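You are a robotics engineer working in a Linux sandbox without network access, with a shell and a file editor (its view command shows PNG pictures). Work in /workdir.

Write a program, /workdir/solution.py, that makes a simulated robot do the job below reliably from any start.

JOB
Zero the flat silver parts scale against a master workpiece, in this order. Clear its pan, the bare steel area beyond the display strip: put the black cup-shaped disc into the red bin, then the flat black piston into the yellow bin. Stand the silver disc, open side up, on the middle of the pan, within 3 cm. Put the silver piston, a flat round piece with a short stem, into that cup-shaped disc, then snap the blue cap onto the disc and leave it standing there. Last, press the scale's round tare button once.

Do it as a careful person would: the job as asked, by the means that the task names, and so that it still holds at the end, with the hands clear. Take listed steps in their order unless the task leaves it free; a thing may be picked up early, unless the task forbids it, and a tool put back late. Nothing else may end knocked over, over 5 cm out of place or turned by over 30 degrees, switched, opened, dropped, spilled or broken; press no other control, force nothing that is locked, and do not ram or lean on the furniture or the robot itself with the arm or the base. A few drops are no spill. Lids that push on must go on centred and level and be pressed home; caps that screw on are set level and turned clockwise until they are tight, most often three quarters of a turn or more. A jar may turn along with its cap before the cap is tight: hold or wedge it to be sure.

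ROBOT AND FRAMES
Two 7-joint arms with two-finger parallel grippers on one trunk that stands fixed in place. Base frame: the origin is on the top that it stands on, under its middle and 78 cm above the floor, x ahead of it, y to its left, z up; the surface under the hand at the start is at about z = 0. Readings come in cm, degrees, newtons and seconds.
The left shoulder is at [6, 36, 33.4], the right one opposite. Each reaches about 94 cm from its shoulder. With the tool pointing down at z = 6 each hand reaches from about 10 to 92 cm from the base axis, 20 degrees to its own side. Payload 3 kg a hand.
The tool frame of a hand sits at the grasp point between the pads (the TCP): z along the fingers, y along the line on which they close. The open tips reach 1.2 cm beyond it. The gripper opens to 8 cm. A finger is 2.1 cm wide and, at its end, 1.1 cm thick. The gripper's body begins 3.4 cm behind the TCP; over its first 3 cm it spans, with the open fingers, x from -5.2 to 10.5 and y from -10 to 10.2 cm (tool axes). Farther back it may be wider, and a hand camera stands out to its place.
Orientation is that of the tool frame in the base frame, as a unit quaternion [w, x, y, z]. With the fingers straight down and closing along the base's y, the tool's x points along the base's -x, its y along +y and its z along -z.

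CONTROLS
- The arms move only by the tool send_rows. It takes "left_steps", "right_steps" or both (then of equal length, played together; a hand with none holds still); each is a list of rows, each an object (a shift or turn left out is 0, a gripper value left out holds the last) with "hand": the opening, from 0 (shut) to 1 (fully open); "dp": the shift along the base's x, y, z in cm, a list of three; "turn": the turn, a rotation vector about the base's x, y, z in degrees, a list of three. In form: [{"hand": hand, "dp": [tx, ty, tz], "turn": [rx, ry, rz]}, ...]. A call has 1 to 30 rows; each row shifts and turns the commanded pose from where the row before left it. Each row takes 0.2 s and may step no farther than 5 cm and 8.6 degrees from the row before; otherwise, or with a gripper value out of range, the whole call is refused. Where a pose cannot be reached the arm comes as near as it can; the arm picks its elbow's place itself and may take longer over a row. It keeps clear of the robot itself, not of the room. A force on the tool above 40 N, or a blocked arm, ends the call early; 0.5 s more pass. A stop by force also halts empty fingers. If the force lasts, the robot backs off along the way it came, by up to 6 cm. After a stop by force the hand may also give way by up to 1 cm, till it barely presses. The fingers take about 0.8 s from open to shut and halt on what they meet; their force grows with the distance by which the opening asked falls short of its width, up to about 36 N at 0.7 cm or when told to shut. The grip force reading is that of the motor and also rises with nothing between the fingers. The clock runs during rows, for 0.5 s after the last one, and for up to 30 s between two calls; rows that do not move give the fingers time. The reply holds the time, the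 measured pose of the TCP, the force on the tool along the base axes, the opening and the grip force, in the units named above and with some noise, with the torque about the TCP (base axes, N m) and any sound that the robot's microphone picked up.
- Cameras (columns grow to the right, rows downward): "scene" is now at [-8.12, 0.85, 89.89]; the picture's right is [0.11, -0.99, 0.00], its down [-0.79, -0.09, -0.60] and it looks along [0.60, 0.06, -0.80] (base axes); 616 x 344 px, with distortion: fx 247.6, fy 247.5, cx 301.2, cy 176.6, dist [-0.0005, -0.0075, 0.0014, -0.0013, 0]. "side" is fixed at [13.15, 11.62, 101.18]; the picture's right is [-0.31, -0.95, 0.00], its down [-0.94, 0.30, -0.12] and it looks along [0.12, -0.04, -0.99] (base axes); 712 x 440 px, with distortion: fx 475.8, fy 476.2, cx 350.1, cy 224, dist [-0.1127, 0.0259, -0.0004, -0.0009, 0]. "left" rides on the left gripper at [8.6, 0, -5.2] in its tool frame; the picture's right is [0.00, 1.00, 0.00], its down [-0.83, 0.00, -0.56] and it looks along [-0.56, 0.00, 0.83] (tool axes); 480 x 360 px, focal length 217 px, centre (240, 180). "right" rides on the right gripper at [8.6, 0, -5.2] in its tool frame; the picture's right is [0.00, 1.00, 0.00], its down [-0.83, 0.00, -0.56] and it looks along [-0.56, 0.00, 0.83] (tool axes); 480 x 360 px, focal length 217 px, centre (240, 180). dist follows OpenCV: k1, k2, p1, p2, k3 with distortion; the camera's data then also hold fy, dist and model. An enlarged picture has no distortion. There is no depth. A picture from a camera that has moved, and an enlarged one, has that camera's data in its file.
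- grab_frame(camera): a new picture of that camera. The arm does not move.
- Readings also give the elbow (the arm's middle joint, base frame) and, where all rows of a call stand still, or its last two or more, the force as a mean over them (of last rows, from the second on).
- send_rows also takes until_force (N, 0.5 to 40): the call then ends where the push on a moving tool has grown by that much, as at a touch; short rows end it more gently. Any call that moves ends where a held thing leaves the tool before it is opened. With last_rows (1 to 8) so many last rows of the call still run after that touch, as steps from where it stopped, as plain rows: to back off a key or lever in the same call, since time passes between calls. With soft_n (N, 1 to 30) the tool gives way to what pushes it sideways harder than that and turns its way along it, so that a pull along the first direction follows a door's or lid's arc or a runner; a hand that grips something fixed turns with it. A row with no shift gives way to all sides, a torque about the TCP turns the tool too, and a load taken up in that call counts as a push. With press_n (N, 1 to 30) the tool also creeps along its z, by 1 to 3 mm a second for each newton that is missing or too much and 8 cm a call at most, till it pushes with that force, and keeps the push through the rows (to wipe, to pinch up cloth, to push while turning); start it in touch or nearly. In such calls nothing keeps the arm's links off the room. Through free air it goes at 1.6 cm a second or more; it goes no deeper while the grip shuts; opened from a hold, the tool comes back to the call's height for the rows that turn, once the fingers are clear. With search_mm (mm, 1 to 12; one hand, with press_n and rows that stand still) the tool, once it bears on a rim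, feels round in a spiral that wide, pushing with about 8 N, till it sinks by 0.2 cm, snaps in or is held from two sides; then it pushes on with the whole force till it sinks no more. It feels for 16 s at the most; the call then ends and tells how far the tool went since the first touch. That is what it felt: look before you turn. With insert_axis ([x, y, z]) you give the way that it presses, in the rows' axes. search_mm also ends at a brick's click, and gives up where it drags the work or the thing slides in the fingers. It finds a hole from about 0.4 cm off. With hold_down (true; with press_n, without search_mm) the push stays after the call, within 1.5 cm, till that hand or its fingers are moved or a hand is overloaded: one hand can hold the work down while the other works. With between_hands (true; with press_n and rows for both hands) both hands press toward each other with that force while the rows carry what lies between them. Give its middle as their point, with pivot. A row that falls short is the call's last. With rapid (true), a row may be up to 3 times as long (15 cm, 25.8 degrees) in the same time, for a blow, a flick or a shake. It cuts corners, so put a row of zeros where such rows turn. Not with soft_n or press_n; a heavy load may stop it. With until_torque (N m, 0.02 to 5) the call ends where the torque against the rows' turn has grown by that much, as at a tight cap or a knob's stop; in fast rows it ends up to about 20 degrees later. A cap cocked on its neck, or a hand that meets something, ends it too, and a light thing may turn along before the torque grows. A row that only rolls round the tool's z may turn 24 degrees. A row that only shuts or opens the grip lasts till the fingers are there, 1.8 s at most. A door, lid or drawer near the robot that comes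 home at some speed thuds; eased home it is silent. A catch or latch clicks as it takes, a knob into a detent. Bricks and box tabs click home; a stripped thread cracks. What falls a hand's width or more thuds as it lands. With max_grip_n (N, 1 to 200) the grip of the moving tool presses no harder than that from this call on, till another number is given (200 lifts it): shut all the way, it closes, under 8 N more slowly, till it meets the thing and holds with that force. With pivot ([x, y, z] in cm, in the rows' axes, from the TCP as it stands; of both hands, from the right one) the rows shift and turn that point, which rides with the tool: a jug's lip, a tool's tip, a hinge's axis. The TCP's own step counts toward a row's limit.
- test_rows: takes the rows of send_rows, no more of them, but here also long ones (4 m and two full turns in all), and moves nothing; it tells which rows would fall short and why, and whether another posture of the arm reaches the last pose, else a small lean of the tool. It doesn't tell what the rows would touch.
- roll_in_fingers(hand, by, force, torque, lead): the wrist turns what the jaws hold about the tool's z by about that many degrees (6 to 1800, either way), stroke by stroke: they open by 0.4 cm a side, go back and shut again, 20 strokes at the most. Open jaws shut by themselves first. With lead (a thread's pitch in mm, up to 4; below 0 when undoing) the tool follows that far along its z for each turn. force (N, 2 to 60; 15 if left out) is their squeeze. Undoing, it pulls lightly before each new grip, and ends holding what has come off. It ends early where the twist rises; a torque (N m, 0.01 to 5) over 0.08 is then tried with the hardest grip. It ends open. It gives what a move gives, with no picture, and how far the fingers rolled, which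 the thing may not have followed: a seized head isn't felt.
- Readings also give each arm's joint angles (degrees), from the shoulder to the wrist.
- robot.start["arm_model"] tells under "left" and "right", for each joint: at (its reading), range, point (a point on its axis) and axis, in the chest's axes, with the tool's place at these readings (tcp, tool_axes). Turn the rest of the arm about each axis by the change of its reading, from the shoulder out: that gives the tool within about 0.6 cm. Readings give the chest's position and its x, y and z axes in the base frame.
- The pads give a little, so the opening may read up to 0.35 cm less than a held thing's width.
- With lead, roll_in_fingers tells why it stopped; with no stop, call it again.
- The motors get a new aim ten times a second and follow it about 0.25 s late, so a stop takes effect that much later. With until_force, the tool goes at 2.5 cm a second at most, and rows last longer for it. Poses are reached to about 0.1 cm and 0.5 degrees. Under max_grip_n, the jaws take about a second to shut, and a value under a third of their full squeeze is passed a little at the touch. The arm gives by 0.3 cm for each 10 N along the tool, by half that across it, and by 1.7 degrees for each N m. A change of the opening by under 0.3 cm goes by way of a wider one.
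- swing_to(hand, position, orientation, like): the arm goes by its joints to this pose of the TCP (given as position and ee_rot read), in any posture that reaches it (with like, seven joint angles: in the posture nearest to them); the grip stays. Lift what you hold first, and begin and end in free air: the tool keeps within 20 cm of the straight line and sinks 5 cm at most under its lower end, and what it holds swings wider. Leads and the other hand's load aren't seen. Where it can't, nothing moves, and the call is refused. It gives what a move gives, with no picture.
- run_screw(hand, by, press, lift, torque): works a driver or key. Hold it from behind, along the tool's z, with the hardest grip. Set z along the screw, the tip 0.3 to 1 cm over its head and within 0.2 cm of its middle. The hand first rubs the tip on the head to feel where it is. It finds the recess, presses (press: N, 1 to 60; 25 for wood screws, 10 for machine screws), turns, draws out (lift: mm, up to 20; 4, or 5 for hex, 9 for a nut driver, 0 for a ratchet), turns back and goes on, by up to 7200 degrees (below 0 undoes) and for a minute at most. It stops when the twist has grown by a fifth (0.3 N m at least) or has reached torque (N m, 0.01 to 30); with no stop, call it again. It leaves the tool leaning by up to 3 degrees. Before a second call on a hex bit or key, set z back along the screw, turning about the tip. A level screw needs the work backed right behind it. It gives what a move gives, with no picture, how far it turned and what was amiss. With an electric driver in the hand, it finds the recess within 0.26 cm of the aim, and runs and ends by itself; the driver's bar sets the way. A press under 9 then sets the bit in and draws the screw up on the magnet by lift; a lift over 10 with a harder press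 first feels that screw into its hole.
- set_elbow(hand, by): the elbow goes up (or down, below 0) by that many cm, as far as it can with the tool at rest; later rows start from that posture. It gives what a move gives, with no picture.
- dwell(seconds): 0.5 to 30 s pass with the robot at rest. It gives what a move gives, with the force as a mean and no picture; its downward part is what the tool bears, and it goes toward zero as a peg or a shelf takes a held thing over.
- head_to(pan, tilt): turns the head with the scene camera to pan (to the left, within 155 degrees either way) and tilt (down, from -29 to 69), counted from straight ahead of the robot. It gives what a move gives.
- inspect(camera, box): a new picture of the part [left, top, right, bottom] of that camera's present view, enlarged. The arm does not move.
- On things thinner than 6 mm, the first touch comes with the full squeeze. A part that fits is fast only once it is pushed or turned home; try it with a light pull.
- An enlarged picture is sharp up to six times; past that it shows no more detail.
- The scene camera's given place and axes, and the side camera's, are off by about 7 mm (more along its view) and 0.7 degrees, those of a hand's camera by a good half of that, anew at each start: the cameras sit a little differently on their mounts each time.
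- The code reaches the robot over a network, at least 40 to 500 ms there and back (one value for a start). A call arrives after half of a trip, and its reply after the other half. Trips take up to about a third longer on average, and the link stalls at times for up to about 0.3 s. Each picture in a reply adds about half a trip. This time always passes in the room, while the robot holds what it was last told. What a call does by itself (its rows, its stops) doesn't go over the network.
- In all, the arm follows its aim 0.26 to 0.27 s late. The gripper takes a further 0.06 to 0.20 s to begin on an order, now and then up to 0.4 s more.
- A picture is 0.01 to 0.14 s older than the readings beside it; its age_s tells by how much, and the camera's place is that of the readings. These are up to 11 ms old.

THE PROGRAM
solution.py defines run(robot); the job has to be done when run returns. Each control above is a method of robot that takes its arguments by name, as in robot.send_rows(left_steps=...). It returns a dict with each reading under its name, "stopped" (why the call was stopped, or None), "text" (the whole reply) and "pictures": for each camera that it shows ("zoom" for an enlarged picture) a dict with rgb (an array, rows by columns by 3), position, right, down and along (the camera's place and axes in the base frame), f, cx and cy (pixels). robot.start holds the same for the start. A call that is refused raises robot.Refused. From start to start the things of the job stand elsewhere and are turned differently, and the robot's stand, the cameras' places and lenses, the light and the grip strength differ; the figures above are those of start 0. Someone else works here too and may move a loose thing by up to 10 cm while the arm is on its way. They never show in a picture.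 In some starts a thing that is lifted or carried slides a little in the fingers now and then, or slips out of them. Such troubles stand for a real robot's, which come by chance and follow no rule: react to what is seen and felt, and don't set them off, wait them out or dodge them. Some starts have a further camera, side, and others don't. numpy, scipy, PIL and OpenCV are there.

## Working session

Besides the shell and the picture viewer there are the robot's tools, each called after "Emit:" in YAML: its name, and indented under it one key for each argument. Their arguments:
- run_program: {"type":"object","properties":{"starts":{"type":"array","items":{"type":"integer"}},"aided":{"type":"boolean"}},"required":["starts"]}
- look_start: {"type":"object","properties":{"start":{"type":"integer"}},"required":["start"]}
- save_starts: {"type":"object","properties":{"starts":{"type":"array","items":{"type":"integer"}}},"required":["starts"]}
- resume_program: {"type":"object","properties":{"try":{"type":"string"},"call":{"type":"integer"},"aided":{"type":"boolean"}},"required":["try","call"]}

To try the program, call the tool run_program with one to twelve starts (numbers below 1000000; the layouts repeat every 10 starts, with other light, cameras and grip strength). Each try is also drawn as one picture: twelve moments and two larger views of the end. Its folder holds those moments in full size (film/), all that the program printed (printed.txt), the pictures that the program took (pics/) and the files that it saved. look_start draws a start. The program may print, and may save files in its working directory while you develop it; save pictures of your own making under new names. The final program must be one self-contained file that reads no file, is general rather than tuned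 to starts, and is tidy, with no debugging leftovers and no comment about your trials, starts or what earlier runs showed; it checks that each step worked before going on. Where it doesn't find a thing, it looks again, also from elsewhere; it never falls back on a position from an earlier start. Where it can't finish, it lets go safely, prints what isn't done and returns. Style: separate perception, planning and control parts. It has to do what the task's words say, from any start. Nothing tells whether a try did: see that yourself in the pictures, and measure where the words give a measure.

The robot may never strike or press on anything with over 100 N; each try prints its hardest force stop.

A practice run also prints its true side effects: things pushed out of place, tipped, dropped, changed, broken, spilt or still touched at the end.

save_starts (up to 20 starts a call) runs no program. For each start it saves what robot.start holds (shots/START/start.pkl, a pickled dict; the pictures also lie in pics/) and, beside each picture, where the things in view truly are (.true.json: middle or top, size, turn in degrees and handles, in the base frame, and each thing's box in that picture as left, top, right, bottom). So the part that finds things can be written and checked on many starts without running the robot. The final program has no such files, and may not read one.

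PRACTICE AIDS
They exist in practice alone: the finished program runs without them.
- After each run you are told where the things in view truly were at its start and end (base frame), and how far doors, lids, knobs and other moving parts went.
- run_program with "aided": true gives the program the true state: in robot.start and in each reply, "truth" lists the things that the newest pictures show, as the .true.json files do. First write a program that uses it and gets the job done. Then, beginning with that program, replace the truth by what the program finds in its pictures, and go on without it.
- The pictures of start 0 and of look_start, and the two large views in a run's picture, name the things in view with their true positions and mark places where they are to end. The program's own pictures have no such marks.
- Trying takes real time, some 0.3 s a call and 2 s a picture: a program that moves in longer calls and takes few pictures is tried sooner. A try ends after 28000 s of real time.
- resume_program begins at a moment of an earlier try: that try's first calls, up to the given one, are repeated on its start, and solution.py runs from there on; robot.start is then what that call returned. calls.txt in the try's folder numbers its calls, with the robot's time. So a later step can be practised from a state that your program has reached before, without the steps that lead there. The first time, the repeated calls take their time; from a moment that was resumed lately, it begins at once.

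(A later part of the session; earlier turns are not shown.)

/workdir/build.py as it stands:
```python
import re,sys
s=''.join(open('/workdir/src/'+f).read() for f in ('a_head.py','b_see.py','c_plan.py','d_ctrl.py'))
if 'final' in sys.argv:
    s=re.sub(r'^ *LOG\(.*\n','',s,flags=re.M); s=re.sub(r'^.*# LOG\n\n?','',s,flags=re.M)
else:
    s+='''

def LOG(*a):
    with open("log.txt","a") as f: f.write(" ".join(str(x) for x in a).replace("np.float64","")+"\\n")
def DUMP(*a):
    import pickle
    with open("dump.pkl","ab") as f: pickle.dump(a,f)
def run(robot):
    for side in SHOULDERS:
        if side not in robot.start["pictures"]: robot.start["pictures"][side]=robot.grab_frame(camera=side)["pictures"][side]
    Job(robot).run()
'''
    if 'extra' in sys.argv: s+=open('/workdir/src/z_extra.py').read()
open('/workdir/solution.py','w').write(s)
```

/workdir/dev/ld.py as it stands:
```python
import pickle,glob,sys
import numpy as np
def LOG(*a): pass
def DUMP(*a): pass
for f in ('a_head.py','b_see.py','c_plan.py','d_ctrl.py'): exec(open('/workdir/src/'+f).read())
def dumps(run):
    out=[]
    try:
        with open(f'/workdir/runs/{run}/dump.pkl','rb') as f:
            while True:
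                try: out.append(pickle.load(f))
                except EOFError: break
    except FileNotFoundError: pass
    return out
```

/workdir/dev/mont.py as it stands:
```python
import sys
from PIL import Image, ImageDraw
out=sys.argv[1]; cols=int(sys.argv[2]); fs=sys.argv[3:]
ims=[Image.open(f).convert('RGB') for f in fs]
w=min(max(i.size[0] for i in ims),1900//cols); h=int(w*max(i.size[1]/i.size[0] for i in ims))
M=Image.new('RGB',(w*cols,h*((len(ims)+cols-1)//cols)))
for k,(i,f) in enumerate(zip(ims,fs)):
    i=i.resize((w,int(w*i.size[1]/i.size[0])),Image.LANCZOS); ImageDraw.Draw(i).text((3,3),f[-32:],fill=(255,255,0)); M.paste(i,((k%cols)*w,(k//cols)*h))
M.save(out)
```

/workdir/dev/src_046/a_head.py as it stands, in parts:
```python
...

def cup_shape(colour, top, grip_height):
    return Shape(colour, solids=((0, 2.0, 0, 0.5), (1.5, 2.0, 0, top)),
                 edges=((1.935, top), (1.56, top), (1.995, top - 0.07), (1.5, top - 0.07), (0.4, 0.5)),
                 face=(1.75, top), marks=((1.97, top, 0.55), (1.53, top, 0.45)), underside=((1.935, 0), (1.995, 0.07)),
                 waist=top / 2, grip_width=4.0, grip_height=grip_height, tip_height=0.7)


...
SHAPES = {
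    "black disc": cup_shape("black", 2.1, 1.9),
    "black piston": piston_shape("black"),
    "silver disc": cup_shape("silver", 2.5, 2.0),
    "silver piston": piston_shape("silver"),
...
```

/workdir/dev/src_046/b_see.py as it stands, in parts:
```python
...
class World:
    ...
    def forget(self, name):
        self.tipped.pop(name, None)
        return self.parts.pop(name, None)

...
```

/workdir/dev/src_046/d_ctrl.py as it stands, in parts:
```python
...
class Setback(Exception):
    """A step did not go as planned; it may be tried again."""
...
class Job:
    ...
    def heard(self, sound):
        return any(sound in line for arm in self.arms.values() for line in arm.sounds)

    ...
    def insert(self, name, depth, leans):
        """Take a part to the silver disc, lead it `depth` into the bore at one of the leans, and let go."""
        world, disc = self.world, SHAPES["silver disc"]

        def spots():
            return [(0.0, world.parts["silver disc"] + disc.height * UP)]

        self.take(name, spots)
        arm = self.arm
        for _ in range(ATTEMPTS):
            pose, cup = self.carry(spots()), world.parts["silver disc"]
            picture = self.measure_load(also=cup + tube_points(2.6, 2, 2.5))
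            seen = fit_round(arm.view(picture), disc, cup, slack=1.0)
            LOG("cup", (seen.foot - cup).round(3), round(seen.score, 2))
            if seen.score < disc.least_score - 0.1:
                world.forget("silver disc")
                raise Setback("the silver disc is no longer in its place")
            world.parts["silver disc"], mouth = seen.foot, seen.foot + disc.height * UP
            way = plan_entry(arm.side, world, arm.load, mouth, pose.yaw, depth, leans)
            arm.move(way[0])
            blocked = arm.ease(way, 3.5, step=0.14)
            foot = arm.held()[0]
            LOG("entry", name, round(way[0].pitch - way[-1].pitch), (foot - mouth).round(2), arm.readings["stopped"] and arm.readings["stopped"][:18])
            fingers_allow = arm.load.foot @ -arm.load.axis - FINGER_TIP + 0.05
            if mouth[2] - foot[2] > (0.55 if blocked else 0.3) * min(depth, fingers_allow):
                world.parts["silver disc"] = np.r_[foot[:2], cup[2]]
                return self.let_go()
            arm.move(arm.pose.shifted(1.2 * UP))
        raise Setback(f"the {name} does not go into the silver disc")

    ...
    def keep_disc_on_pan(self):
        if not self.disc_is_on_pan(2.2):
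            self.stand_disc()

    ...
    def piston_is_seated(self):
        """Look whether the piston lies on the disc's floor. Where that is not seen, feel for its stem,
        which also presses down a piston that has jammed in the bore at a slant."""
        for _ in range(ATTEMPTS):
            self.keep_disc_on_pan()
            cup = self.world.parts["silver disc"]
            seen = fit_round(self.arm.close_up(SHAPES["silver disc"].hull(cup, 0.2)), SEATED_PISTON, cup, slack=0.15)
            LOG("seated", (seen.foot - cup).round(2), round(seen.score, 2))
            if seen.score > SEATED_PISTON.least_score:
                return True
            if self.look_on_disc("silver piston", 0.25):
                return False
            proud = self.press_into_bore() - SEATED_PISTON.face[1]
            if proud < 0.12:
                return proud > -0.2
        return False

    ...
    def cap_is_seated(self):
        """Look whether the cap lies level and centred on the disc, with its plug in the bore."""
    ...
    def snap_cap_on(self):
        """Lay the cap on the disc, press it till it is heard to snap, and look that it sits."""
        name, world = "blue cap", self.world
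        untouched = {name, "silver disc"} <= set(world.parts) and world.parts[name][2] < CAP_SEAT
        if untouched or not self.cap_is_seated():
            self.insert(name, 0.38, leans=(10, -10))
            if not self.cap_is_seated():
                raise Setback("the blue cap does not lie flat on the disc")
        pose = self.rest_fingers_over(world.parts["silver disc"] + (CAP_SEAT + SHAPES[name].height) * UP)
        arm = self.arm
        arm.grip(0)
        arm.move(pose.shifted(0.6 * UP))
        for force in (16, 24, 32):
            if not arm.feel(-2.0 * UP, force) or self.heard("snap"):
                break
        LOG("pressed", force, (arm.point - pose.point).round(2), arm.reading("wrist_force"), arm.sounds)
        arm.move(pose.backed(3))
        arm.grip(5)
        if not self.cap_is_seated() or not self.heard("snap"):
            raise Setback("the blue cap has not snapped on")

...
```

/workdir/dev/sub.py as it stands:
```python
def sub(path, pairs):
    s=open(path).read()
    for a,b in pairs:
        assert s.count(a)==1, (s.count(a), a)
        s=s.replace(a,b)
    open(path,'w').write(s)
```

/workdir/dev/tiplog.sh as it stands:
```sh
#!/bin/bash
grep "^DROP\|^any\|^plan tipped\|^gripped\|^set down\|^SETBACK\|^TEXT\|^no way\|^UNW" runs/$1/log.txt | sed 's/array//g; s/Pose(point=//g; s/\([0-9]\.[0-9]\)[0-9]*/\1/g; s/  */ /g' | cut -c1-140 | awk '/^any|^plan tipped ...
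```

View /workdir/runs/046_start89/film.png

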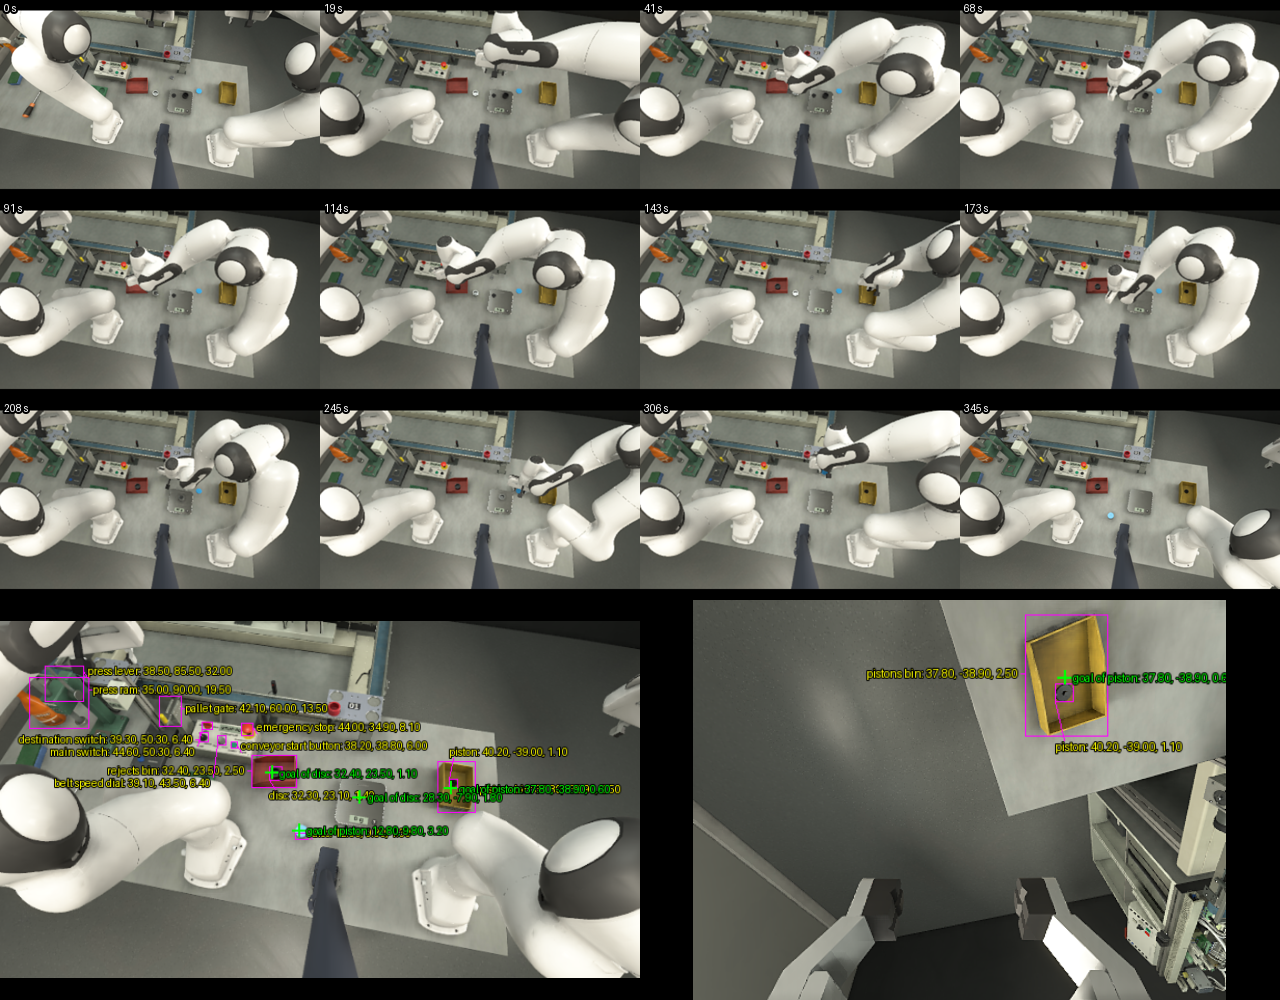

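```bash
cd /workdir; python - <<'EOF'
exec(open('/workdir/dev/ld.py').read())
from PIL import Image
D=[d for d in dumps('046_start89') if d[0]=='load' and d[1]=='blue cap']
for k,d in enumerate(D): Image.fromarray(d[2]['rgb']).save(f'/tmp/c{k}.png')
print(len(D))
EOF
python dev/mont.py /tmp/m.png 2 /tmp/c0.png /tmp/c1.png; grep -h "^entry blue" runs/04[5-6]*/log.txt runs/03[2]*/log.txt | cut -c1-70 | tr '\n' '|'; sed -n '135,146p' runs/046_start89/calls.txt
```

```text
2
entry blue cap 10 [-0.37 -0.06 -0.33] stopped in row 22 |entry blue cap 10 [-0.34 -0.4  -0.29] None|entry blue cap 10 [-0.2  -0.44 -0.31] None|entry blue cap 10 [-0.3   0.46 -0.29] stopped in row 22 |entry blue cap -10 [ 0.13  0.46 -0.38] None|entry blue cap -10 [-0.15  0.54 -0.28] stopped in row 22 |entry blue cap -10 [ 0.06  0.5  -0.4 ] None|entry blue cap -10 [ 0.11 -0.45 -0.3 ] stopped in row 21 |entry blue cap -10 [ 0.21  0.53 -0.34] None|entry blue cap -10 [-0.08  0.49 -0.29] None|entry blue cap 10 [-0.07 -0.4  -0.23] stopped in row 22 |entry blue cap 10 [-0.36 -0.37 -0.33] stopped in row 21 |entry blue cap -10 [ 0.14  0.4  -0.33] None|entry blue cap -10 [-0.   -0.58 -0.37] None|entry blue cap -10 [ 0.46  0.05 -0.17] stopped in row 22 |entry blue cap -10 [-0.17  0.48 -0.27] stopped in row 22 |entry blue cap -10 [ 0.08  0.52 -0.3 ] stopped in row 21 |entry blue cap -10 [ 0.21  0.38 -0.31] None|entry blue cap -10 [-0.    0.27 -0.29] stopped in row 22 |entry blue cap 10 [-0.5  -0.05 -0.32] None|entry blue cap 10 [-0.24 -0.47 -0.23] stopped in row 23 |entry blue cap 10 [ 0.09 -0.37 -0.27] stopped in row 22 |entry blue cap 10 [-0.22 -0.39 -0.29] stopped in row 22 |entry blue cap 10 [-0.14  0.37 -0.25] stopped in row 22 |entry blue cap 10 [-0.2  -0.41 -0.33] None|entry blue cap 10 [-0.46 -0.04 -0.33] stopped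 in row 21 |entry blue cap 10 [-0.03 -0.51 -0.38] None|entry blue cap 10 [-0.24 -0.3  -0.33] stopped in row 22 |entry blue cap -10 [ 0.15  0.51 -0.36] None|entry blue cap 10 [-0.27  0.35 -0.33] None|entry blue cap -10 [ 0.46  0.37 -0.33] stopped in row 21 |entry blue cap -10 [-0.28  0.38 -0.31] None|entry blue cap 10 [-0.12 -0.48 -0.24] stopped in row 21 |entry blue cap 10 [-0.08 -0.38 -0.42] None|entry blue cap -10 [ 0.22  0.34 -0.31] stopped in row 22 |entry blue cap 10 [-0.22 -0.37 -0.39] stopped in row 23 |135 247.2 s send_rows
136 247.4 s test_rows
137 253.1 s send_rows
138 253.3 s inspect
139 255.6 s send_rows
140 260.7 s send_rows
141 262.2 s send_rows
142 262.4 s test_rows
143 264.5 s send_rows
144 264.7 s inspect
145 266.8 s test_rows
146 268.8 s send_rows
```

View /tmp/m.png

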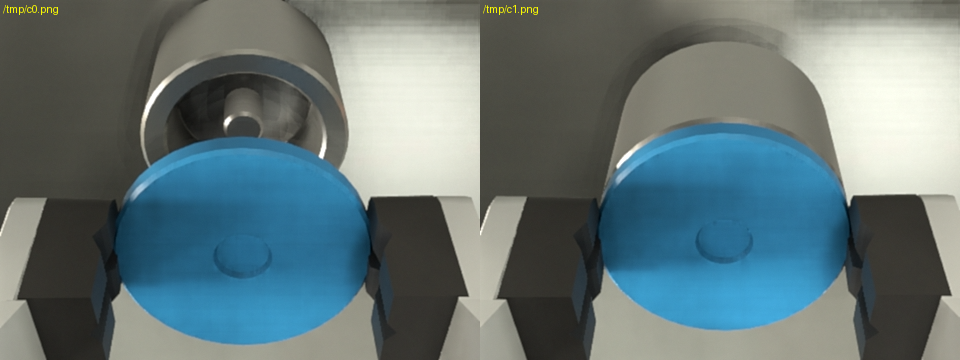

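```bash
cd /workdir; cat > solution.py <<'EOF'
def run(robot):
    print([l for l in robot.start["text"].splitlines() if "stop" in l or "heard" in l or "right_wrist" in l])
EOF
```

```text
(no output)
```

Emit:
resume_program:
  try: "046_start89"
  call: 140

```text
start 89: the program ran to its end; ended at 258 s after 0 calls; force stops 0; side effects: cap is still touched; picture: runs/047_start89/film.png
truly, at the start (base frame, cm): disc middle [30.7, -10.6, 2.9], turned 72.0 degrees; rejects bin middle [32.4, 23.5, 2.5], turned 101.0 degrees; piston middle [29.7, -3.0, 2.6], turned 47.0 degrees; pistons bin middle [37.8, -38.9, 2.5], turned -180.0 degrees; disc middle [29.2, 9.7, 1.3], turned -141.0 degrees; parts scale pan top [28.3, -7.9, 1.8], turned -90.0 degrees; piston middle [44.6, 0.3, 0.8], turned -21.0 degrees; parts scale tare button middle [20.3, -13.1, 1.9], slid to -0.0 (shut 0.0, open 0.2); disc middle [51.4, 6.1, 16.1], turned 0.0 degrees; pallet plate middle [54.5, -0.2, 13.0], turned 0.0 degrees; emergency stop middle [44.0, 34.9, 8.1], slid to 0.0 (shut 0.0, open 0.8); conveyor stop button middle [38.2, 34.9, 6.0], slid to -0.0 (shut 0.0, open 0.4); conveyor start button middle [38.2, 38.8, 6.0], slid to -0.0 (shut 0.0, open 0.4); belt speed dial middle [39.1, 43.5, 6.4], turned to 0.0 degrees (shut -45.0, open 45.0); cap middle [37.0, -19.9, 0.4], turned 0.0 degrees
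truly, at the end (base frame, cm): disc middle [32.6, 23.5, 1.4], turned 52.0 degrees; rejects bin middle [32.4, 23.5, 2.5], turned 101.0 degrees; piston middle [40.2, -39.0, 1.1], turned -3.0 degrees; pistons bin middle [37.8, -38.9, 2.5], turned -180.0 degrees; disc middle [29.3, -8.2, 3.1], turned -139.0 degrees; parts scale pan top [28.3, -7.9, 1.8], turned -90.0 degrees; piston middle [29.3, -8.3, 3.1], turned -49.0 degrees; parts scale tare button middle [20.3, -13.1, 1.9], slid to -0.0 (shut 0.0, open 0.2); cap middle [29.3, -8.2, 4.3], turned 11.0 degrees; parts scale middle [26.5, -7.9, 0.9], turned -90.0 degrees; pallet plate middle [54.5, -0.2, 13.0], turned 0.0 degrees; disc middle [51.4, 6.1, 16.1], turned 0.0 degrees; pallet gate middle [42.1, 60.0, 13.5], slid to 0.0 (shut 0.0, open 2.4); press lever middle [38.5, 85.5, 32.0], turned to -0.0 degrees (shut 0.0, open 90.0); destination switch middle [39.3, 50.3, 6.4], turned to -45.0 degrees (shut -45.0, open 45.0); main switch middle [44.6, 50.3, 6.4], turned to 90.0 degrees (shut 0.0, open 90.0)
truly, parts that move: parts scale tare button slides from 0 (shut) to 2 (open) mm: -0 at the start, -0 to -0 on the way, -0 at the end; emergency stop slides from 0 (shut) to 8 (open) mm: 0 at the start, 0 to 0 on the way, 0 at the end; conveyor stop button slides from 0 (shut) to 4 (open) mm: -0 at the start, -0 to -0 on the way, -0 at the end; conveyor start button slides from 0 (shut) to 4 (open) mm: -0 at the start, -0 to -0 on the way, -0 at the end; belt speed dial turns from -45 (shut) to 45 (open) degrees: 0 at the start, 0 to 0 on the way, 0 at the end; pallet gate slides from 0 (shut) to 24 (open) mm: 0 at the start, 0 to 0 on the way, 0 at the end; press lever turns from 0 (shut) to 90 (open) degrees: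 -0 at the start, -0 to -0 on the way, -0 at the end; destination switch turns from -45 (shut) to 45 (open) degrees: -45 at the start, -45 to -45 on the way, -45 at the end
['right_wrist_force: [-0.2, 0.0, 2.4]', 'heard: snap', "stopped in row 22 (right hand): the force on the tool changed by as much as was asked; the commanded pose now lies on the row's line, as far along as the tool got"]
```

```bash
cd /workdir; cat > /tmp/e.py <<'EOF'
exec(open('/workdir/dev/sub.py').read())
sub('/workdir/src/d_ctrl.py', [
("""                world.forget("silver disc")
                raise Setback("the silver disc is no longer in its place")
""","""                world.taken.append(world.forget("silver disc"))
                raise Setback("the silver disc is no longer in its place")
"""),
("""            if mouth[2] - foot[2] > (0.55 if blocked else 0.3) * min(depth, fingers_allow):
""","""            if self.heard("snap") or mouth[2] - foot[2] > (0.55 if blocked else 0.3) * min(depth, fingers_allow):
"""),
("""        self.keep_disc_on_pan()
        return False

    def snap_cap_on""","""        if not self.heard("snap"):
            self.keep_disc_on_pan()
        return False

    def snap_cap_on"""),
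('''        """Lay the cap on the disc, press it till it is heard to snap, and look that it sits."""
''','''        """Lay the cap on the disc, press it till it is heard to snap, and look that it sits.
        Once it has snapped it is not taken again, for the disc would come with it."""
'''),
("""        if untouched or not self.cap_is_seated():
            self.insert(name, 0.38""","""        if not self.heard("snap") and (untouched or not self.cap_is_seated()):
            self.insert(name, 0.38"""),
])
EOF
python /tmp/e.py; python build.py; grep -B8 -A8 "SETBACK" runs/046_start96/log.txt | grep -v "^follow" | sed 's/array//g; s/Pose(point=//g; s/\([0-9]\.[0-9][0-9]\)[0-9]*/\1/g; s/  */ /g' | cut -c1-130; python - <<'EOF'
exec(open('/workdir/dev/ld.py').read())
from PIL import Image
D=[d for d in dumps('046_start96') if d[0]=='load' and d[1]=='silver disc']
for k,d in enumerate(D): Image.fromarray(d[2]['rgb']).save(f'/tmp/c{k}.png')
EOF
python dev/mont.py /tmp/m.png 2 /tmp/c0.png /tmp/c1.png
```

```text
sight silver disc [20.07 17.88 0. ] -> [19.73 17.75 -0.03] 0.51
J right [92, 32, -15, 125, 17, 25, -16] [19.6, 17.6, 4.2]
sight silver disc [19.72 17.73 0. ] -> [ 1.97e+01 1.78e+01 -1.00e-02] 0.58
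J right [90, 35, -13, 124, 19, 23, -17] [19.7, 17.7, 2.0]
J right [90, 35, -13, 123, 19, 24, -18] [19.8, 17.7, 2.0]
gripped silver disc 3.84 [ 0.11 -0.07 0.01]
J right [75, 23, -14, 137, 17, 21, -44] [31.9, 6.2, 5.6]
load silver disc [-0.01 -0.03 0.03] 0.5 0.39
SETBACK cannot see how the silver disc sits in the fingers [31.92 6.21 5.57] 176.2
J right [76, 23, -15, 137, 16, 21, -43] [31.9, 6.2, 5.8]
J right [74, 25, -14, 136, 17, 20, -44] [32.0, 6.2, 4.6]
J right [74, 26, -13, 136, 18, 19, -45] [32.0, 6.2, 3.8]
set down [ 0.1 -0.04 0.02] ([31.92, 6.21, 3.81]), yaw=(90.0), pitch=(0.21))
J right [74, 26, -13, 136, 18, 19, -45] [32.0, 6.2, 3.8]
J right [76, 21, -15, 138, 15, 22, -42] [31.9, 6.2, 6.8]
plan silver disc ('right', ([32.02 , 6.22, 3.8 ]), yaw=(40.0), pitch=(0.0)), 5.8)
J right [76, 21, -15, 138, 15, 22, -42] [31.9, 6.2, 6.8]
```

View /tmp/m.png

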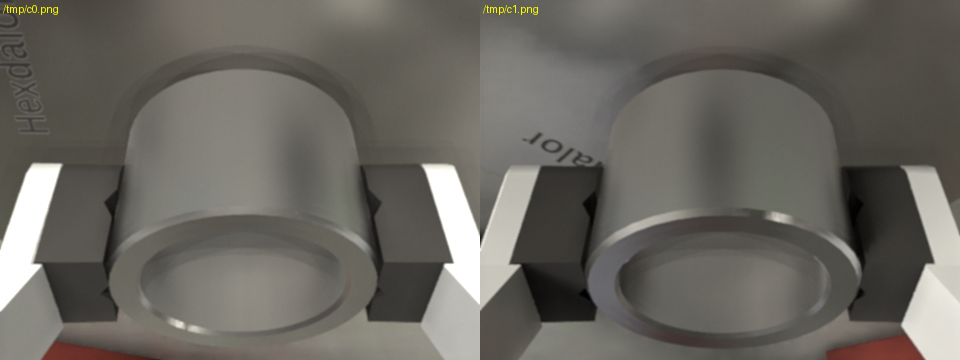

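```bash
cd /workdir; cat > dev/scores.py <<'EOF'
import glob,re,collections,sys,numpy as np
S=collections.defaultdict(list)
for f in sum((glob.glob(f'/workdir/runs/{r}_*/log.txt') for r in sys.argv[1:]),[]):
    run=f.split('/')[-2][-2:]
    for l in open(f):
        v=[np.array(x.split(),float) for x in re.findall(r'\[([-\d. e+]+)\]',l)]
        if l.startswith('sight'):
            name=' '.join(l.split()[1:3]); d=v[1]-v[0]
            good=abs(d[2])<0.25 and np.hypot(*d[:2])<0.8
            S['sight '+name+(' near' if good else ' off')].append((float(l.split()[-1]),run))
        elif l.startswith('load'): S[' '.join(l.split()[:3])].append((float(l.split()[-1]),run))
        elif l.startswith(('cup','seated')): S[l.split()[0]].append((float(l.split()[-1]),run))
        elif l.startswith('on disc'): S[' '.join(l.split()[:4])].append((float(l.split()[-1]),run))
for k in sorted(S):
    s=sorted(S[k]); x=[a for a,_ in s]
    print(k,len(s),'med',np.median(x), 'low' if 'off' not in k else 'all', ' '.join(f'{a:.2f}/{r}' for a,r in (s[:7] if 'off' not in k else [t for t in s if .3<t[0]<.52][:14])))
EOF
python dev/scores.py 026 028 032 045 046
```

```text
cup 143 med 0.58 low 0.20/89 0.46/81 0.47/41 0.47/44 0.48/44 0.48/96 0.49/41
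load blue cap 77 med 0.66 low 0.59/80 0.59/90 0.61/43 0.61/44 0.61/44 0.62/43 0.62/43
load silver disc 56 med 0.54 low 0.39/96 0.43/76 0.45/46 0.46/44 0.46/60 0.49/64 0.49/80
load silver piston 66 med 0.71 low 0.53/66 0.59/76 0.61/96 0.62/59 0.63/46 0.63/56 0.64/46
on disc blue cap 109 med 0.71 low 0.66/53 0.67/45 0.67/45 0.67/53 0.67/73 0.67/80 0.67/81
on disc silver piston 3 med 0.3 low 0.00/39 0.30/93 0.32/78
seated 57 med 0.59 low 0.00/39 0.25/93 0.26/78 0.49/50 0.49/89 0.49/92 0.51/68
sight black disc near 190 med 0.69 low 0.03/64 0.27/66 0.27/66 0.27/66 0.58/79 0.60/49 0.61/80
sight black disc off 94 med 0.6 all 0.32/66 0.33/66 0.34/66 0.35/66 0.35/66 0.35/66 0.35/66 0.35/66 0.35/66 0.35/66 0.35/66 0.35/66 0.35/66 0.35/66
sight black piston near 150 med 0.61 low 0.47/51 0.47/91 0.50/71 0.50/98 0.51/61 0.51/85 0.52/58
sight black piston off 88 med 0.67 all 0.47/71 0.49/55 0.50/45 0.50/94
sight blue cap near 132 med 0.71 low 0.63/61 0.63/91 0.64/81 0.64/86 0.65/41 0.65/71 0.65/89
sight blue cap off 43 med 0.72 all 
sight silver disc near 264 med 0.62 low 0.02/57 0.47/76 0.47/96 0.48/80 0.49/87 0.50/60 0.50/68
sight silver disc off 39 med 0.67 all 
sight silver piston near 136 med 0.64 low 0.02/71 0.43/46 0.47/66 0.49/96 0.50/86 0.54/61 0.55/45
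sight silver piston off 52 med 0.7 all 
sight tare button near 48 med 0.77 low 0.61/72 0.63/39 0.63/49 0.63/65 0.63/75 0.63/85 0.63/95
sight tare button off 6 med 0.65 all 
```

```bash
cd /workdir; grep -H "^sight silver disc" runs/0[2-4]*/log.txt | awk '$NF>0.3 && $NF<0.49' | sed 's/runs.//; s/.log.txt:sight silver disc//; s/  */ /g' | cut -c1-90 | sort -k1,1 | awk '{print}' | head -50; echo; grep -H "^sight silver piston" runs/0[2-4]*/log.txt | awk '$NF>0.33 && $NF<0.47' | sed 's/runs.//; s/.log.txt:sight silver piston//; s/  */ /g' | cut -c1-90 | head -30
```

```text
022_start39 [28.46 -7.79 1.8 ] -> [28.54 -7.87 1.3 ] 0.44
037_start12 [ 30.41 -15.44 0. ] -> [ 31.48 -16.33 -0.77] 0.35
037_start12 [ 30.6 -15.2 0. ] -> [ 30.13 -14.73 2.1 ] 0.35
037_start12 [ 30.6 -15.2 0. ] -> [ 30.16 -14.68 2.17] 0.35
037_start12 [ 30.6 -15.2 0. ] -> [ 31.68 -16.47 -0.87] 0.35
037_start12 [ 30.6 -15.2 0. ] -> [ 32. -16.79 -1.47] 0.37
037_start12 [ 30.7 -15.1 0. ] -> [ 30.14 -14.71 2.12] 0.35
037_start12 [19.9 50.8 0. ] -> [20.61 49.16 2.07] 0.36
037_start12 [19.9 50.8 0. ] -> [20.86 48.5 2.73] 0.37
037_start12 [20.8 10.1 0. ] -> [21.05 10.39 -0.61] 0.33
037_start12 [20.81 10.06 0. ] -> [21.02 10.24 -0.23] 0.34
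037_start12 [20.9 10. 0. ] -> [20.99 10.28 -0.27] 0.33
037_start12 [20.9 10. 0. ] -> [21.05 10.36 -0.54] 0.33
037_start12 [20.9 10. 0. ] -> [21.05 10.37 -0.59] 0.33
037_start12 [20.9 10.1 0. ] -> [21.06 10.41 -0.57] 0.32
037_start12 [21. 10. 0.] -> [20.94 10.3 -0.39] 0.32
037_start12 [21. 10.1 0. ] -> [20.95 10.28 -0.31] 0.31
037_start12 [21.01 9.96 0. ] -> [20.96 10.3 -0.31] 0.31
037_start12 [21.1 10.1 0. ] -> [20.82 10.27 -0.59] 0.35
037_start12 [21.1 10.1 0. ] -> [20.83 10.28 -0.56] 0.34
037_start12 [21.1 10.1 0. ] -> [20.93 10.3 -0.36] 0.31
037_start12 [21.1 10.2 0. ] -> [20.85 10.27 -0.52] 0.34
037_start12 [21.1 10.2 0. ] -> [20.87 10.29 -0.5 ] 0.34
037_start12 [21.2 10.1 0. ] -> [20.87 10.29 -0.58] 0.34
037_start12 [34.5 51.3 0. ] -> [34.5 51.3 0.41] 0.34
037_start12 [34.5 51.3 0. ] -> [34.54 51.23 0.52] 0.34
037_start12 [34.5 51.3 0. ] -> [34.6 51.85 -0.31] 0.34
037_start12 [34.5 51.3 0. ] -> [34.62 52.02 -0.46] 0.33
037_start12 [46.9 14.3 0. ] -> [46.83 13.89 2.88] 0.38
037_start12 [46.9 14.4 0. ] -> [46.8 13.84 3.06] 0.38
037_start12 [46.9 14.4 0. ] -> [46.83 14. 2.51] 0.38
037_start12 [47. 14.3 0. ] -> [46.83 13.83 3.24] 0.37
037_start12 [47. 14.3 0. ] -> [46.84 13.97 2.62] 0.38
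037_start17 [36.45 1.17 1.8 ] -> [36.49 1.2 1.79] 0.44
037_start17 [43.95 -9.85 0. ] -> [ 44.86 -10.69 -1.13] 0.34
039_start10 [44.5 48.13 0. ] -> [45.04 49.33 -1.28] 0.32
039_start10 [45.8 48.73 0. ] -> [45.34 48.61 -0.6 ] 0.35
039_start10 [45.97 11.62 0. ] -> [49.79 9.95 -4.04] 0.39
039_start10 [45.97 48.62 0. ] -> [48.68 51.86 -3.07] 0.34
039_start15 [30.85 1.47 1.8 ] -> [30.91 1.59 1.69] 0.31
039_start15 [30.85 1.57 1.8 ] -> [31.02 1.55 1.72] 0.33
039_start15 [37.6 8.12 0. ] -> [41.56 9.5 -5.47] 0.4
040_start10 [22.07 25.77 0. ] -> [21.99 25.79 -0.23] 0.36
040_start10 [39.72 0.04 0. ] -> [38.82 1.18 1.88] 0.4
040_start10 [39.76 0.12 0. ] -> [38.8 1.38 2.05] 0.4
040_start10 [39.79 0.15 0. ] -> [39.1 0.76 1.86] 0.4
040_start10 [39.79 0.21 0. ] -> [38.55 1.37 2.17] 0.39
040_start10 [39.83 0.27 0. ] -> [38.95 1.35 1.87] 0.39
040_start10 [39.88 0.31 0. ] -> [38.88 1.49 1.99] 0.39
040_start10 [44.5 47.8 0. ] -> [44.78 48.69 -1.04] 0.32

022_start46 [40.51 10.09 0. ] -> [40.78 10.07 -0.07] 0.43
026_start46 [40.51 10.09 0. ] -> [ 4.057e+01 1.007e+01 -2.000e-02] 0.43
037_start15 [54.1 15. 0. ] -> [55.14 15.09 -0.08] 0.34
037_start15 [39.4 47.9 0. ] -> [39.82 49.31 -1.72] 0.45
037_start15 [64.6 7.3 0. ] -> [64.85 7.11 0.58] 0.34
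037_start15 [54.1 14.9 0. ] -> [53.89 15.98 -0.5 ] 0.34
037_start15 [39.5 48. 0. ] -> [39.91 49.47 -1.83] 0.44
037_start15 [64.6 7.3 0. ] -> [64.96 7.16 0.48] 0.35
037_start15 [54.1 15. 0. ] -> [55.22 15.03 -0.21] 0.34
037_start15 [39.4 48. 0. ] -> [39.61 48.77 -0.89] 0.45
040_start17 [39.82 11.39 0. ] -> [39.81 11.2 -0.49] 0.37
040_start17 [39.71 7.49 1.8 ] -> [40.24 7.48 -0.74] 0.43
040_start19 [28.27 -7.95 4.33] -> [28.03 -8.11 4.63] 0.37
040_start19 [29.12 5.85 0. ] -> [28.97 5.61 0.67] 0.45
040_start19 [29.05 5.82 0. ] -> [29.05 5.64 0.24] 0.43
040_start19 [29.11 5.84 0. ] -> [28.89 5.61 0.86] 0.43
040_start19 [28.98 6.5 0. ] -> [28.94 6.65 -0.29] 0.42
040_start19 [28.99 6.53 0. ] -> [29.05 6.62 -0.29] 0.44
040_start19 [28.98 6.62 0. ] -> [29.06 6.63 -0.36] 0.44
040_start19 [28.97 6.53 0. ] -> [29.05 6.61 -0.39] 0.44
040_start19 [28.96 6.51 0. ] -> [29.03 6.63 -0.3 ] 0.43
040_start19 [28.96 6.52 0. ] -> [28.99 6.64 -0.18] 0.44
040_start19 [28.94 6.54 0. ] -> [29.04 6.6 -0.35] 0.43
040_start19 [28.96 6.5 0. ] -> [29.03 6.6 -0.32] 0.44
040_start19 [28.96 6.61 0. ] -> [29.06 6.63 -0.43] 0.44
040_start19 [28.96 6.53 0. ] -> [29.02 6.61 -0.24] 0.44
040_start19 [28.86 6.51 0. ] -> [29.06 6.61 -0.42] 0.43
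040_start19 [28.96 6.6 0. ] -> [29.04 6.61 -0.3 ] 0.43
040_start19 [28.97 6.51 0. ] -> [29.02 6.6 -0.34] 0.44
040_start19 [28.94 6.6 0. ] -> [29. 6.62 -0.22] 0.44
```

```bash
cd /workdir; cat > /tmp/e.py <<'EOF'
exec(open('/workdir/dev/sub.py').read())
sub('/workdir/src/a_head.py', [
("def cup_shape(colour, top, grip_height):","def cup_shape(colour, top, grip_height, least_score):"),
("grip_width=4.0, grip_height=grip_height, tip_height=0.7)","grip_width=4.0, grip_height=grip_height, tip_height=0.7, least_score=least_score)"),
('cup_shape("black", 2.1, 1.9)','cup_shape("black", top=2.1, grip_height=1.9, least_score=0.47)'),
('cup_shape("silver", 2.5, 2.0)','cup_shape("silver", top=2.5, grip_height=2.0, least_score=0.41)'),
])
EOF
python /tmp/e.py; python build.py final; python dev/lint.py solution.py; python build.py; mkdir -p dev/src_048; cp src/*.py dev/src_048/
```

```text
no docstring: ['__init__', 'refine', 'misfits', '__init__', '__init__', 'merit']
```

Emit:
run_program:
  starts: [89]

```text
start 89: the program ran to its end; ended at 397 s after 210 calls; force stops 0; side effects: none; picture: runs/048_start89/film.png
truly, at the start (base frame, cm): disc middle [30.7, -10.6, 2.9], turned 72.0 degrees; rejects bin middle [32.4, 23.5, 2.5], turned 101.0 degrees; piston middle [29.7, -3.0, 2.6], turned 47.0 degrees; pistons bin middle [37.8, -38.9, 2.5], turned -180.0 degrees; disc middle [29.2, 9.7, 1.3], turned -141.0 degrees; parts scale pan top [28.3, -7.9, 1.8], turned -90.0 degrees; piston middle [44.6, 0.3, 0.8], turned -21.0 degrees; parts scale tare button middle [20.3, -13.1, 1.9], slid to -0.0 (shut 0.0, open 0.2); disc middle [51.4, 6.1, 16.1], turned 0.0 degrees; pallet plate middle [54.5, -0.2, 13.0], turned 0.0 degrees; emergency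 stop middle [44.0, 34.9, 8.1], slid to 0.0 (shut 0.0, open 0.8); conveyor stop button middle [38.2, 34.9, 6.0], slid to -0.0 (shut 0.0, open 0.4); conveyor start button middle [38.2, 38.8, 6.0], slid to -0.0 (shut 0.0, open 0.4); belt speed dial middle [39.1, 43.5, 6.4], turned to 0.0 degrees (shut -45.0, open 45.0); cap middle [37.0, -19.9, 0.4], turned 0.0 degrees
truly, at the end (base frame, cm): disc middle [32.2, 23.1, 1.4], turned 53.0 degrees; rejects bin middle [32.4, 23.5, 2.5], turned 101.0 degrees; piston middle [40.2, -39.1, 1.1], turned -18.0 degrees; pistons bin middle [37.8, -38.9, 2.5], turned -179.0 degrees; disc middle [29.2, -8.3, 3.1], turned -140.0 degrees; parts scale pan top [28.3, -7.9, 1.8], turned -90.0 degrees; piston middle [29.2, -8.4, 3.1], turned -50.0 degrees; parts scale tare button middle [20.3, -13.1, 1.9], slid to -0.0 (shut 0.0, open 0.2); pallet gate middle [42.1, 60.0, 13.5], slid to 0.0 (shut 0.0, open 2.4); press lever middle [38.5, 85.5, 32.0], turned to -0.0 degrees (shut 0.0, open 90.0); destination switch middle [39.3, 50.3, 6.4], turned to -45.0 degrees (shut -45.0, open 45.0); main switch middle [44.6, 50.3, 6.4], turned to 90.0 degrees (shut 0.0, open 90.0); belt speed dial middle [39.1, 43.5, 6.4], turned to 0.0 degrees (shut -45.0, open 45.0); press ram middle [35.0, 90.0, 19.5], slid to 0.0 (shut 0.0, open 6.6); conveyor start button middle [38.2, 38.8, 6.0], slid to -0.0 (shut 0.0, open 0.4); emergency stop middle [44.0, 34.9, 8.1], slid to 0.0 (shut 0.0, open 0.8)
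truly, parts that move: parts scale tare button slides from 0 (shut) to 2 (open) mm: -0 at the start, -0 to -0 on the way, -0 at the end; emergency stop slides from 0 (shut) to 8 (open) mm: 0 at the start, 0 to 0 on the way, 0 at the end; conveyor stop button slides from 0 (shut) to 4 (open) mm: -0 at the start, -0 to -0 on the way, -0 at the end; conveyor start button slides from 0 (shut) to 4 (open) mm: -0 at the start, -0 to -0 on the way, -0 at the end; belt speed dial turns from -45 (shut) to 45 (open) degrees: 0 at the start, 0 to 0 on the way, 0 at the end; pallet gate slides from 0 (shut) to 24 (open) mm: 0 at the start, 0 to 0 on the way, 0 at the end; press lever turns from 0 (shut) to 90 (open) degrees: -0 at the start, -0 to -0 on the way, -0 at the end; destination switch turns from -45 (shut) to 45 (open) degrees: -45 at the start, -45 to -45 on the way, -45 at the end
Setback: the blue cap does not lie flat on the disc.
Done.
```

```bash
cd /workdir; ls runs | tail -20; cat runs/048_start89/log.txt | cut -c1-220 | tail -80; cat runs/048_start89/printed.txt
```

```text
045_start81
045_start82
045_start83
045_start84
045_start85
045_start86
046_start87
046_start88
046_start89
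046_start90
046_start91
046_start92
046_start93
046_start94
046_start95
046_start96
046_start97
046_start98
047_start89
048_start89
J right [49, 29, -7, 131, -58, 15, 109] [44.1, 0.4, 3.4]
sight silver piston [44.51  0.27  0.  ] -> [44.42  0.25  0.06] 0.6
J right [49, 31, -8, 130, -60, 13, 110] [44.6, 0.3, 2.3]
J right [49, 31, -8, 130, -60, 13, 110] [44.6, 0.2, 2.3]
gripped silver piston 0.67 [0.02 0.02 0.06]
J right [135, 15, -74, 162, -15, 19, 115] [28.2, -8.0, 8.5]
load silver piston [ 0.05 -0.09 -0.08] 0.7 0.63
cup [-0.001 -0.009 -0.   ] 0.63
J right [94, 7, -38, 162, 22, 13, 75] [28.6, -8.2, 7.5]
J right [126, 23, -60, 161, 8, 13, 99] [28.7, -8.4, 6.0]
entry silver piston -20 [ 0.35 -0.31 -0.61] None
J right [126, 23, -60, 161, 8, 13, 99] [28.8, -8.4, 6.0]
J right [142, 21, -76, 162, 5, 18, 101] [27.9, -7.7, 8.8]
J right [158, 8, -111, 156, 36, 39, 35] [30.8, -9.1, 13.0]
sight silver disc [28.57 -8.37  1.8 ] -> [28.67 -8.39  1.84] 0.58
follow yellow (37.7,-39.3,-0) 0.82 0.0
scale (26.4,-7.9,0) 0.64 0.64
seated [ 0.   -0.03  0.  ] 0.61
plan blue cap ('right', Pose(point=array([ 37.27207322, -20.02058637,   1.61409989]), yaw=(-10.0), pitch=np.int64(-10)), 5.8)
J right [157, 8, -111, 156, 35, 39, 35] [30.8, -9.1, 13.0]
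J right [137, -10, -117, 158, -10, 26, 40] [38.5, -20.3, 8.6]
follow yellow (37.7,-39.1,180) 0.65 0.0
scale (26.7,-7.8,-3) 0.12 0.12
sight blue cap [ 37.27 -20.02   0.  ] -> [ 36.91 -19.96   0.08] 0.7
J right [145, -28, -134, 154, -47, 22, 66] [37.2, -20.1, 2.6]
sight blue cap [ 36.94 -19.96   0.  ] -> [ 36.9  -19.95   0.06] 0.67
J right [143, -32, -133, 152, -55, 25, 72] [37.0, -20.0, 1.6]
J right [143, -32, -133, 152, -55, 25, 72] [37.0, -20.0, 1.6]
gripped blue cap 3.83 [ 0.06  0.   -0.03]
J right [148, -24, -110, 157, -37, 28, 72] [28.8, -8.3, 7.8]
load blue cap [ 0.02 -0.06 -0.02] 0.4 0.63
cup [ 0.019 -0.007  0.   ] 0.54
J right [148, -33, -113, 152, -33, 36, 66] [28.4, -8.4, 6.7]
J right [154, -28, -120, 155, -45, 27, 77] [29.3, -8.3, 5.6]
entry blue cap -10 [ 0.52  0.01 -0.28] stopped in row 22 
J right [154, -28, -120, 155, -45, 27, 77] [29.3, -8.3, 5.6]
J right [143, -26, -107, 156, -38, 31, 72] [29.8, -8.3, 8.6]
J right [128, -30, -92, 152, -30, 45, 65] [31.6, -8.4, 13.4]
on disc blue cap [-0.08  0.01 -0.2 ] 0.5 0.7
SETBACK the blue cap does not lie flat on the disc [31.55 -8.45 13.42] 279.1
J right [128, -30, -91, 152, -30, 44, 65] [31.5, -8.4, 13.5]
on disc blue cap [-0.02 -0.04 -0.33] 1.6 0.7
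J right [128, -30, -91, 152, -30, 44, 65] [31.5, -8.4, 13.5]
J right [128, -32, -87, 156, -50, 44, 36] [29.3, -8.3, 12.9]
J right [128, -32, -87, 156, -50, 44, 36] [29.3, -8.3, 12.9]
J right [148, -31, -111, 155, -60, 34, 42] [28.9, -8.7, 6.6]
J right [150, -32, -114, 154, -62, 34, 43] [28.9, -8.5, 6.0]
pressed 16 [-0.03  0.15  0.06] [-0.1, 0.0, 2.1] ['heard: snap']
J right [141, -29, -102, 156, -55, 37, 38] [29.1, -8.6, 8.9]
J right [141, -29, -102, 156, -55, 37, 38] [29.1, -8.6, 8.9]
J right [140, -32, -94, 146, -41, 56, 30] [30.7, -6.6, 13.5]
on disc blue cap [-0.08 -0.   -0.27] 1.1 0.74
J right [45, -76, -46, 147, -43, 101, 31] [33.4, -48.8, 37.4]
J right [42, -73, -47, 136, -46, 104, 31] [34.0, -57.0, 42.0]
J left [-8, -42, -22, 141, -15, 79, -2] [34.0, 56.9, 42.0]
J left [34, -1, 10, 143, 0, 38, -2] [39.7, 3.7, 19.0]
J left [54, 18, 18, 135, -12, 28, 12] [20.3, -13.1, 10.3]
J left [54, 18, 18, 135, -12, 28, 12] [20.2, -13.1, 10.3]
J left [43, 1, 20, 136, -1, 43, -17] [29.0, -8.5, 21.8]
J left [40, 13, 25, 134, -10, 35, -87] [27.6, -10.8, 14.9]
J left [39, 18, 22, 137, -15, 27, -87] [29.1, -8.4, 9.9]
J left [53, 14, 14, 134, -6, 33, -10] [26.6, -11.7, 13.9]
J left [62, 13, 0, 132, 0, 35, 62] [31.1, -10.4, 14.9]
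J left [62, 17, 0, 137, 0, 27, 63] [29.2, -8.4, 9.9]
J left [47, 17, 14, 137, -9, 27, -11] [29.2, -8.4, 9.9]
calibrated blue cap left [0.38 0.85 0.45] [-0.02  0.33  0.13] [0.15 0.1  0.1  0.11 0.05 0.05 0.05]
J left [57, 18, 16, 135, -10, 28, 10] [20.2, -13.0, 10.2]
sight tare button [ 20.2 -13.1   1.8] -> [ 20.2  -13.21   1.73] 0.65
J left [57, 18, 16, 135, -10, 28, 10] [20.2, -13.0, 10.2]
J left [60, 27, 12, 133, -15, 21, 15] [20.2, -13.2, 4.4]
J left [62, 27, 10, 133, -13, 20, 13] [20.2, -13.2, 3.9]
J left [62, 28, 10, 133, -13, 20, 14] [20.2, -13.2, 3.7]
tare None ['heard: click'] [ 0.01 -0.02  0.43]
J left [61, 24, 11, 134, -12, 23, 13] [20.2, -13.2, 6.2]
J left [61, 24, 11, 134, -12, 23, 13] [20.2, -13.2, 6.2]
J left [55, 6, 16, 145, -3, 29, 4] [20.2, -7.8, 13.8]
follow yellow (38.2,-39.2,1) 0.81 0.0
scale (26.4,-7.9,0) 0.64 0.64
J left [20, -27, -14, 148, -8, 58, -4] [45.2, 32.7, 31.3]
J left [-4, -43, -25, 140, -17, 80, 0] [34.1, 57.0, 42.1]
Setback: the blue cap does not lie flat on the disc.
Done.
```

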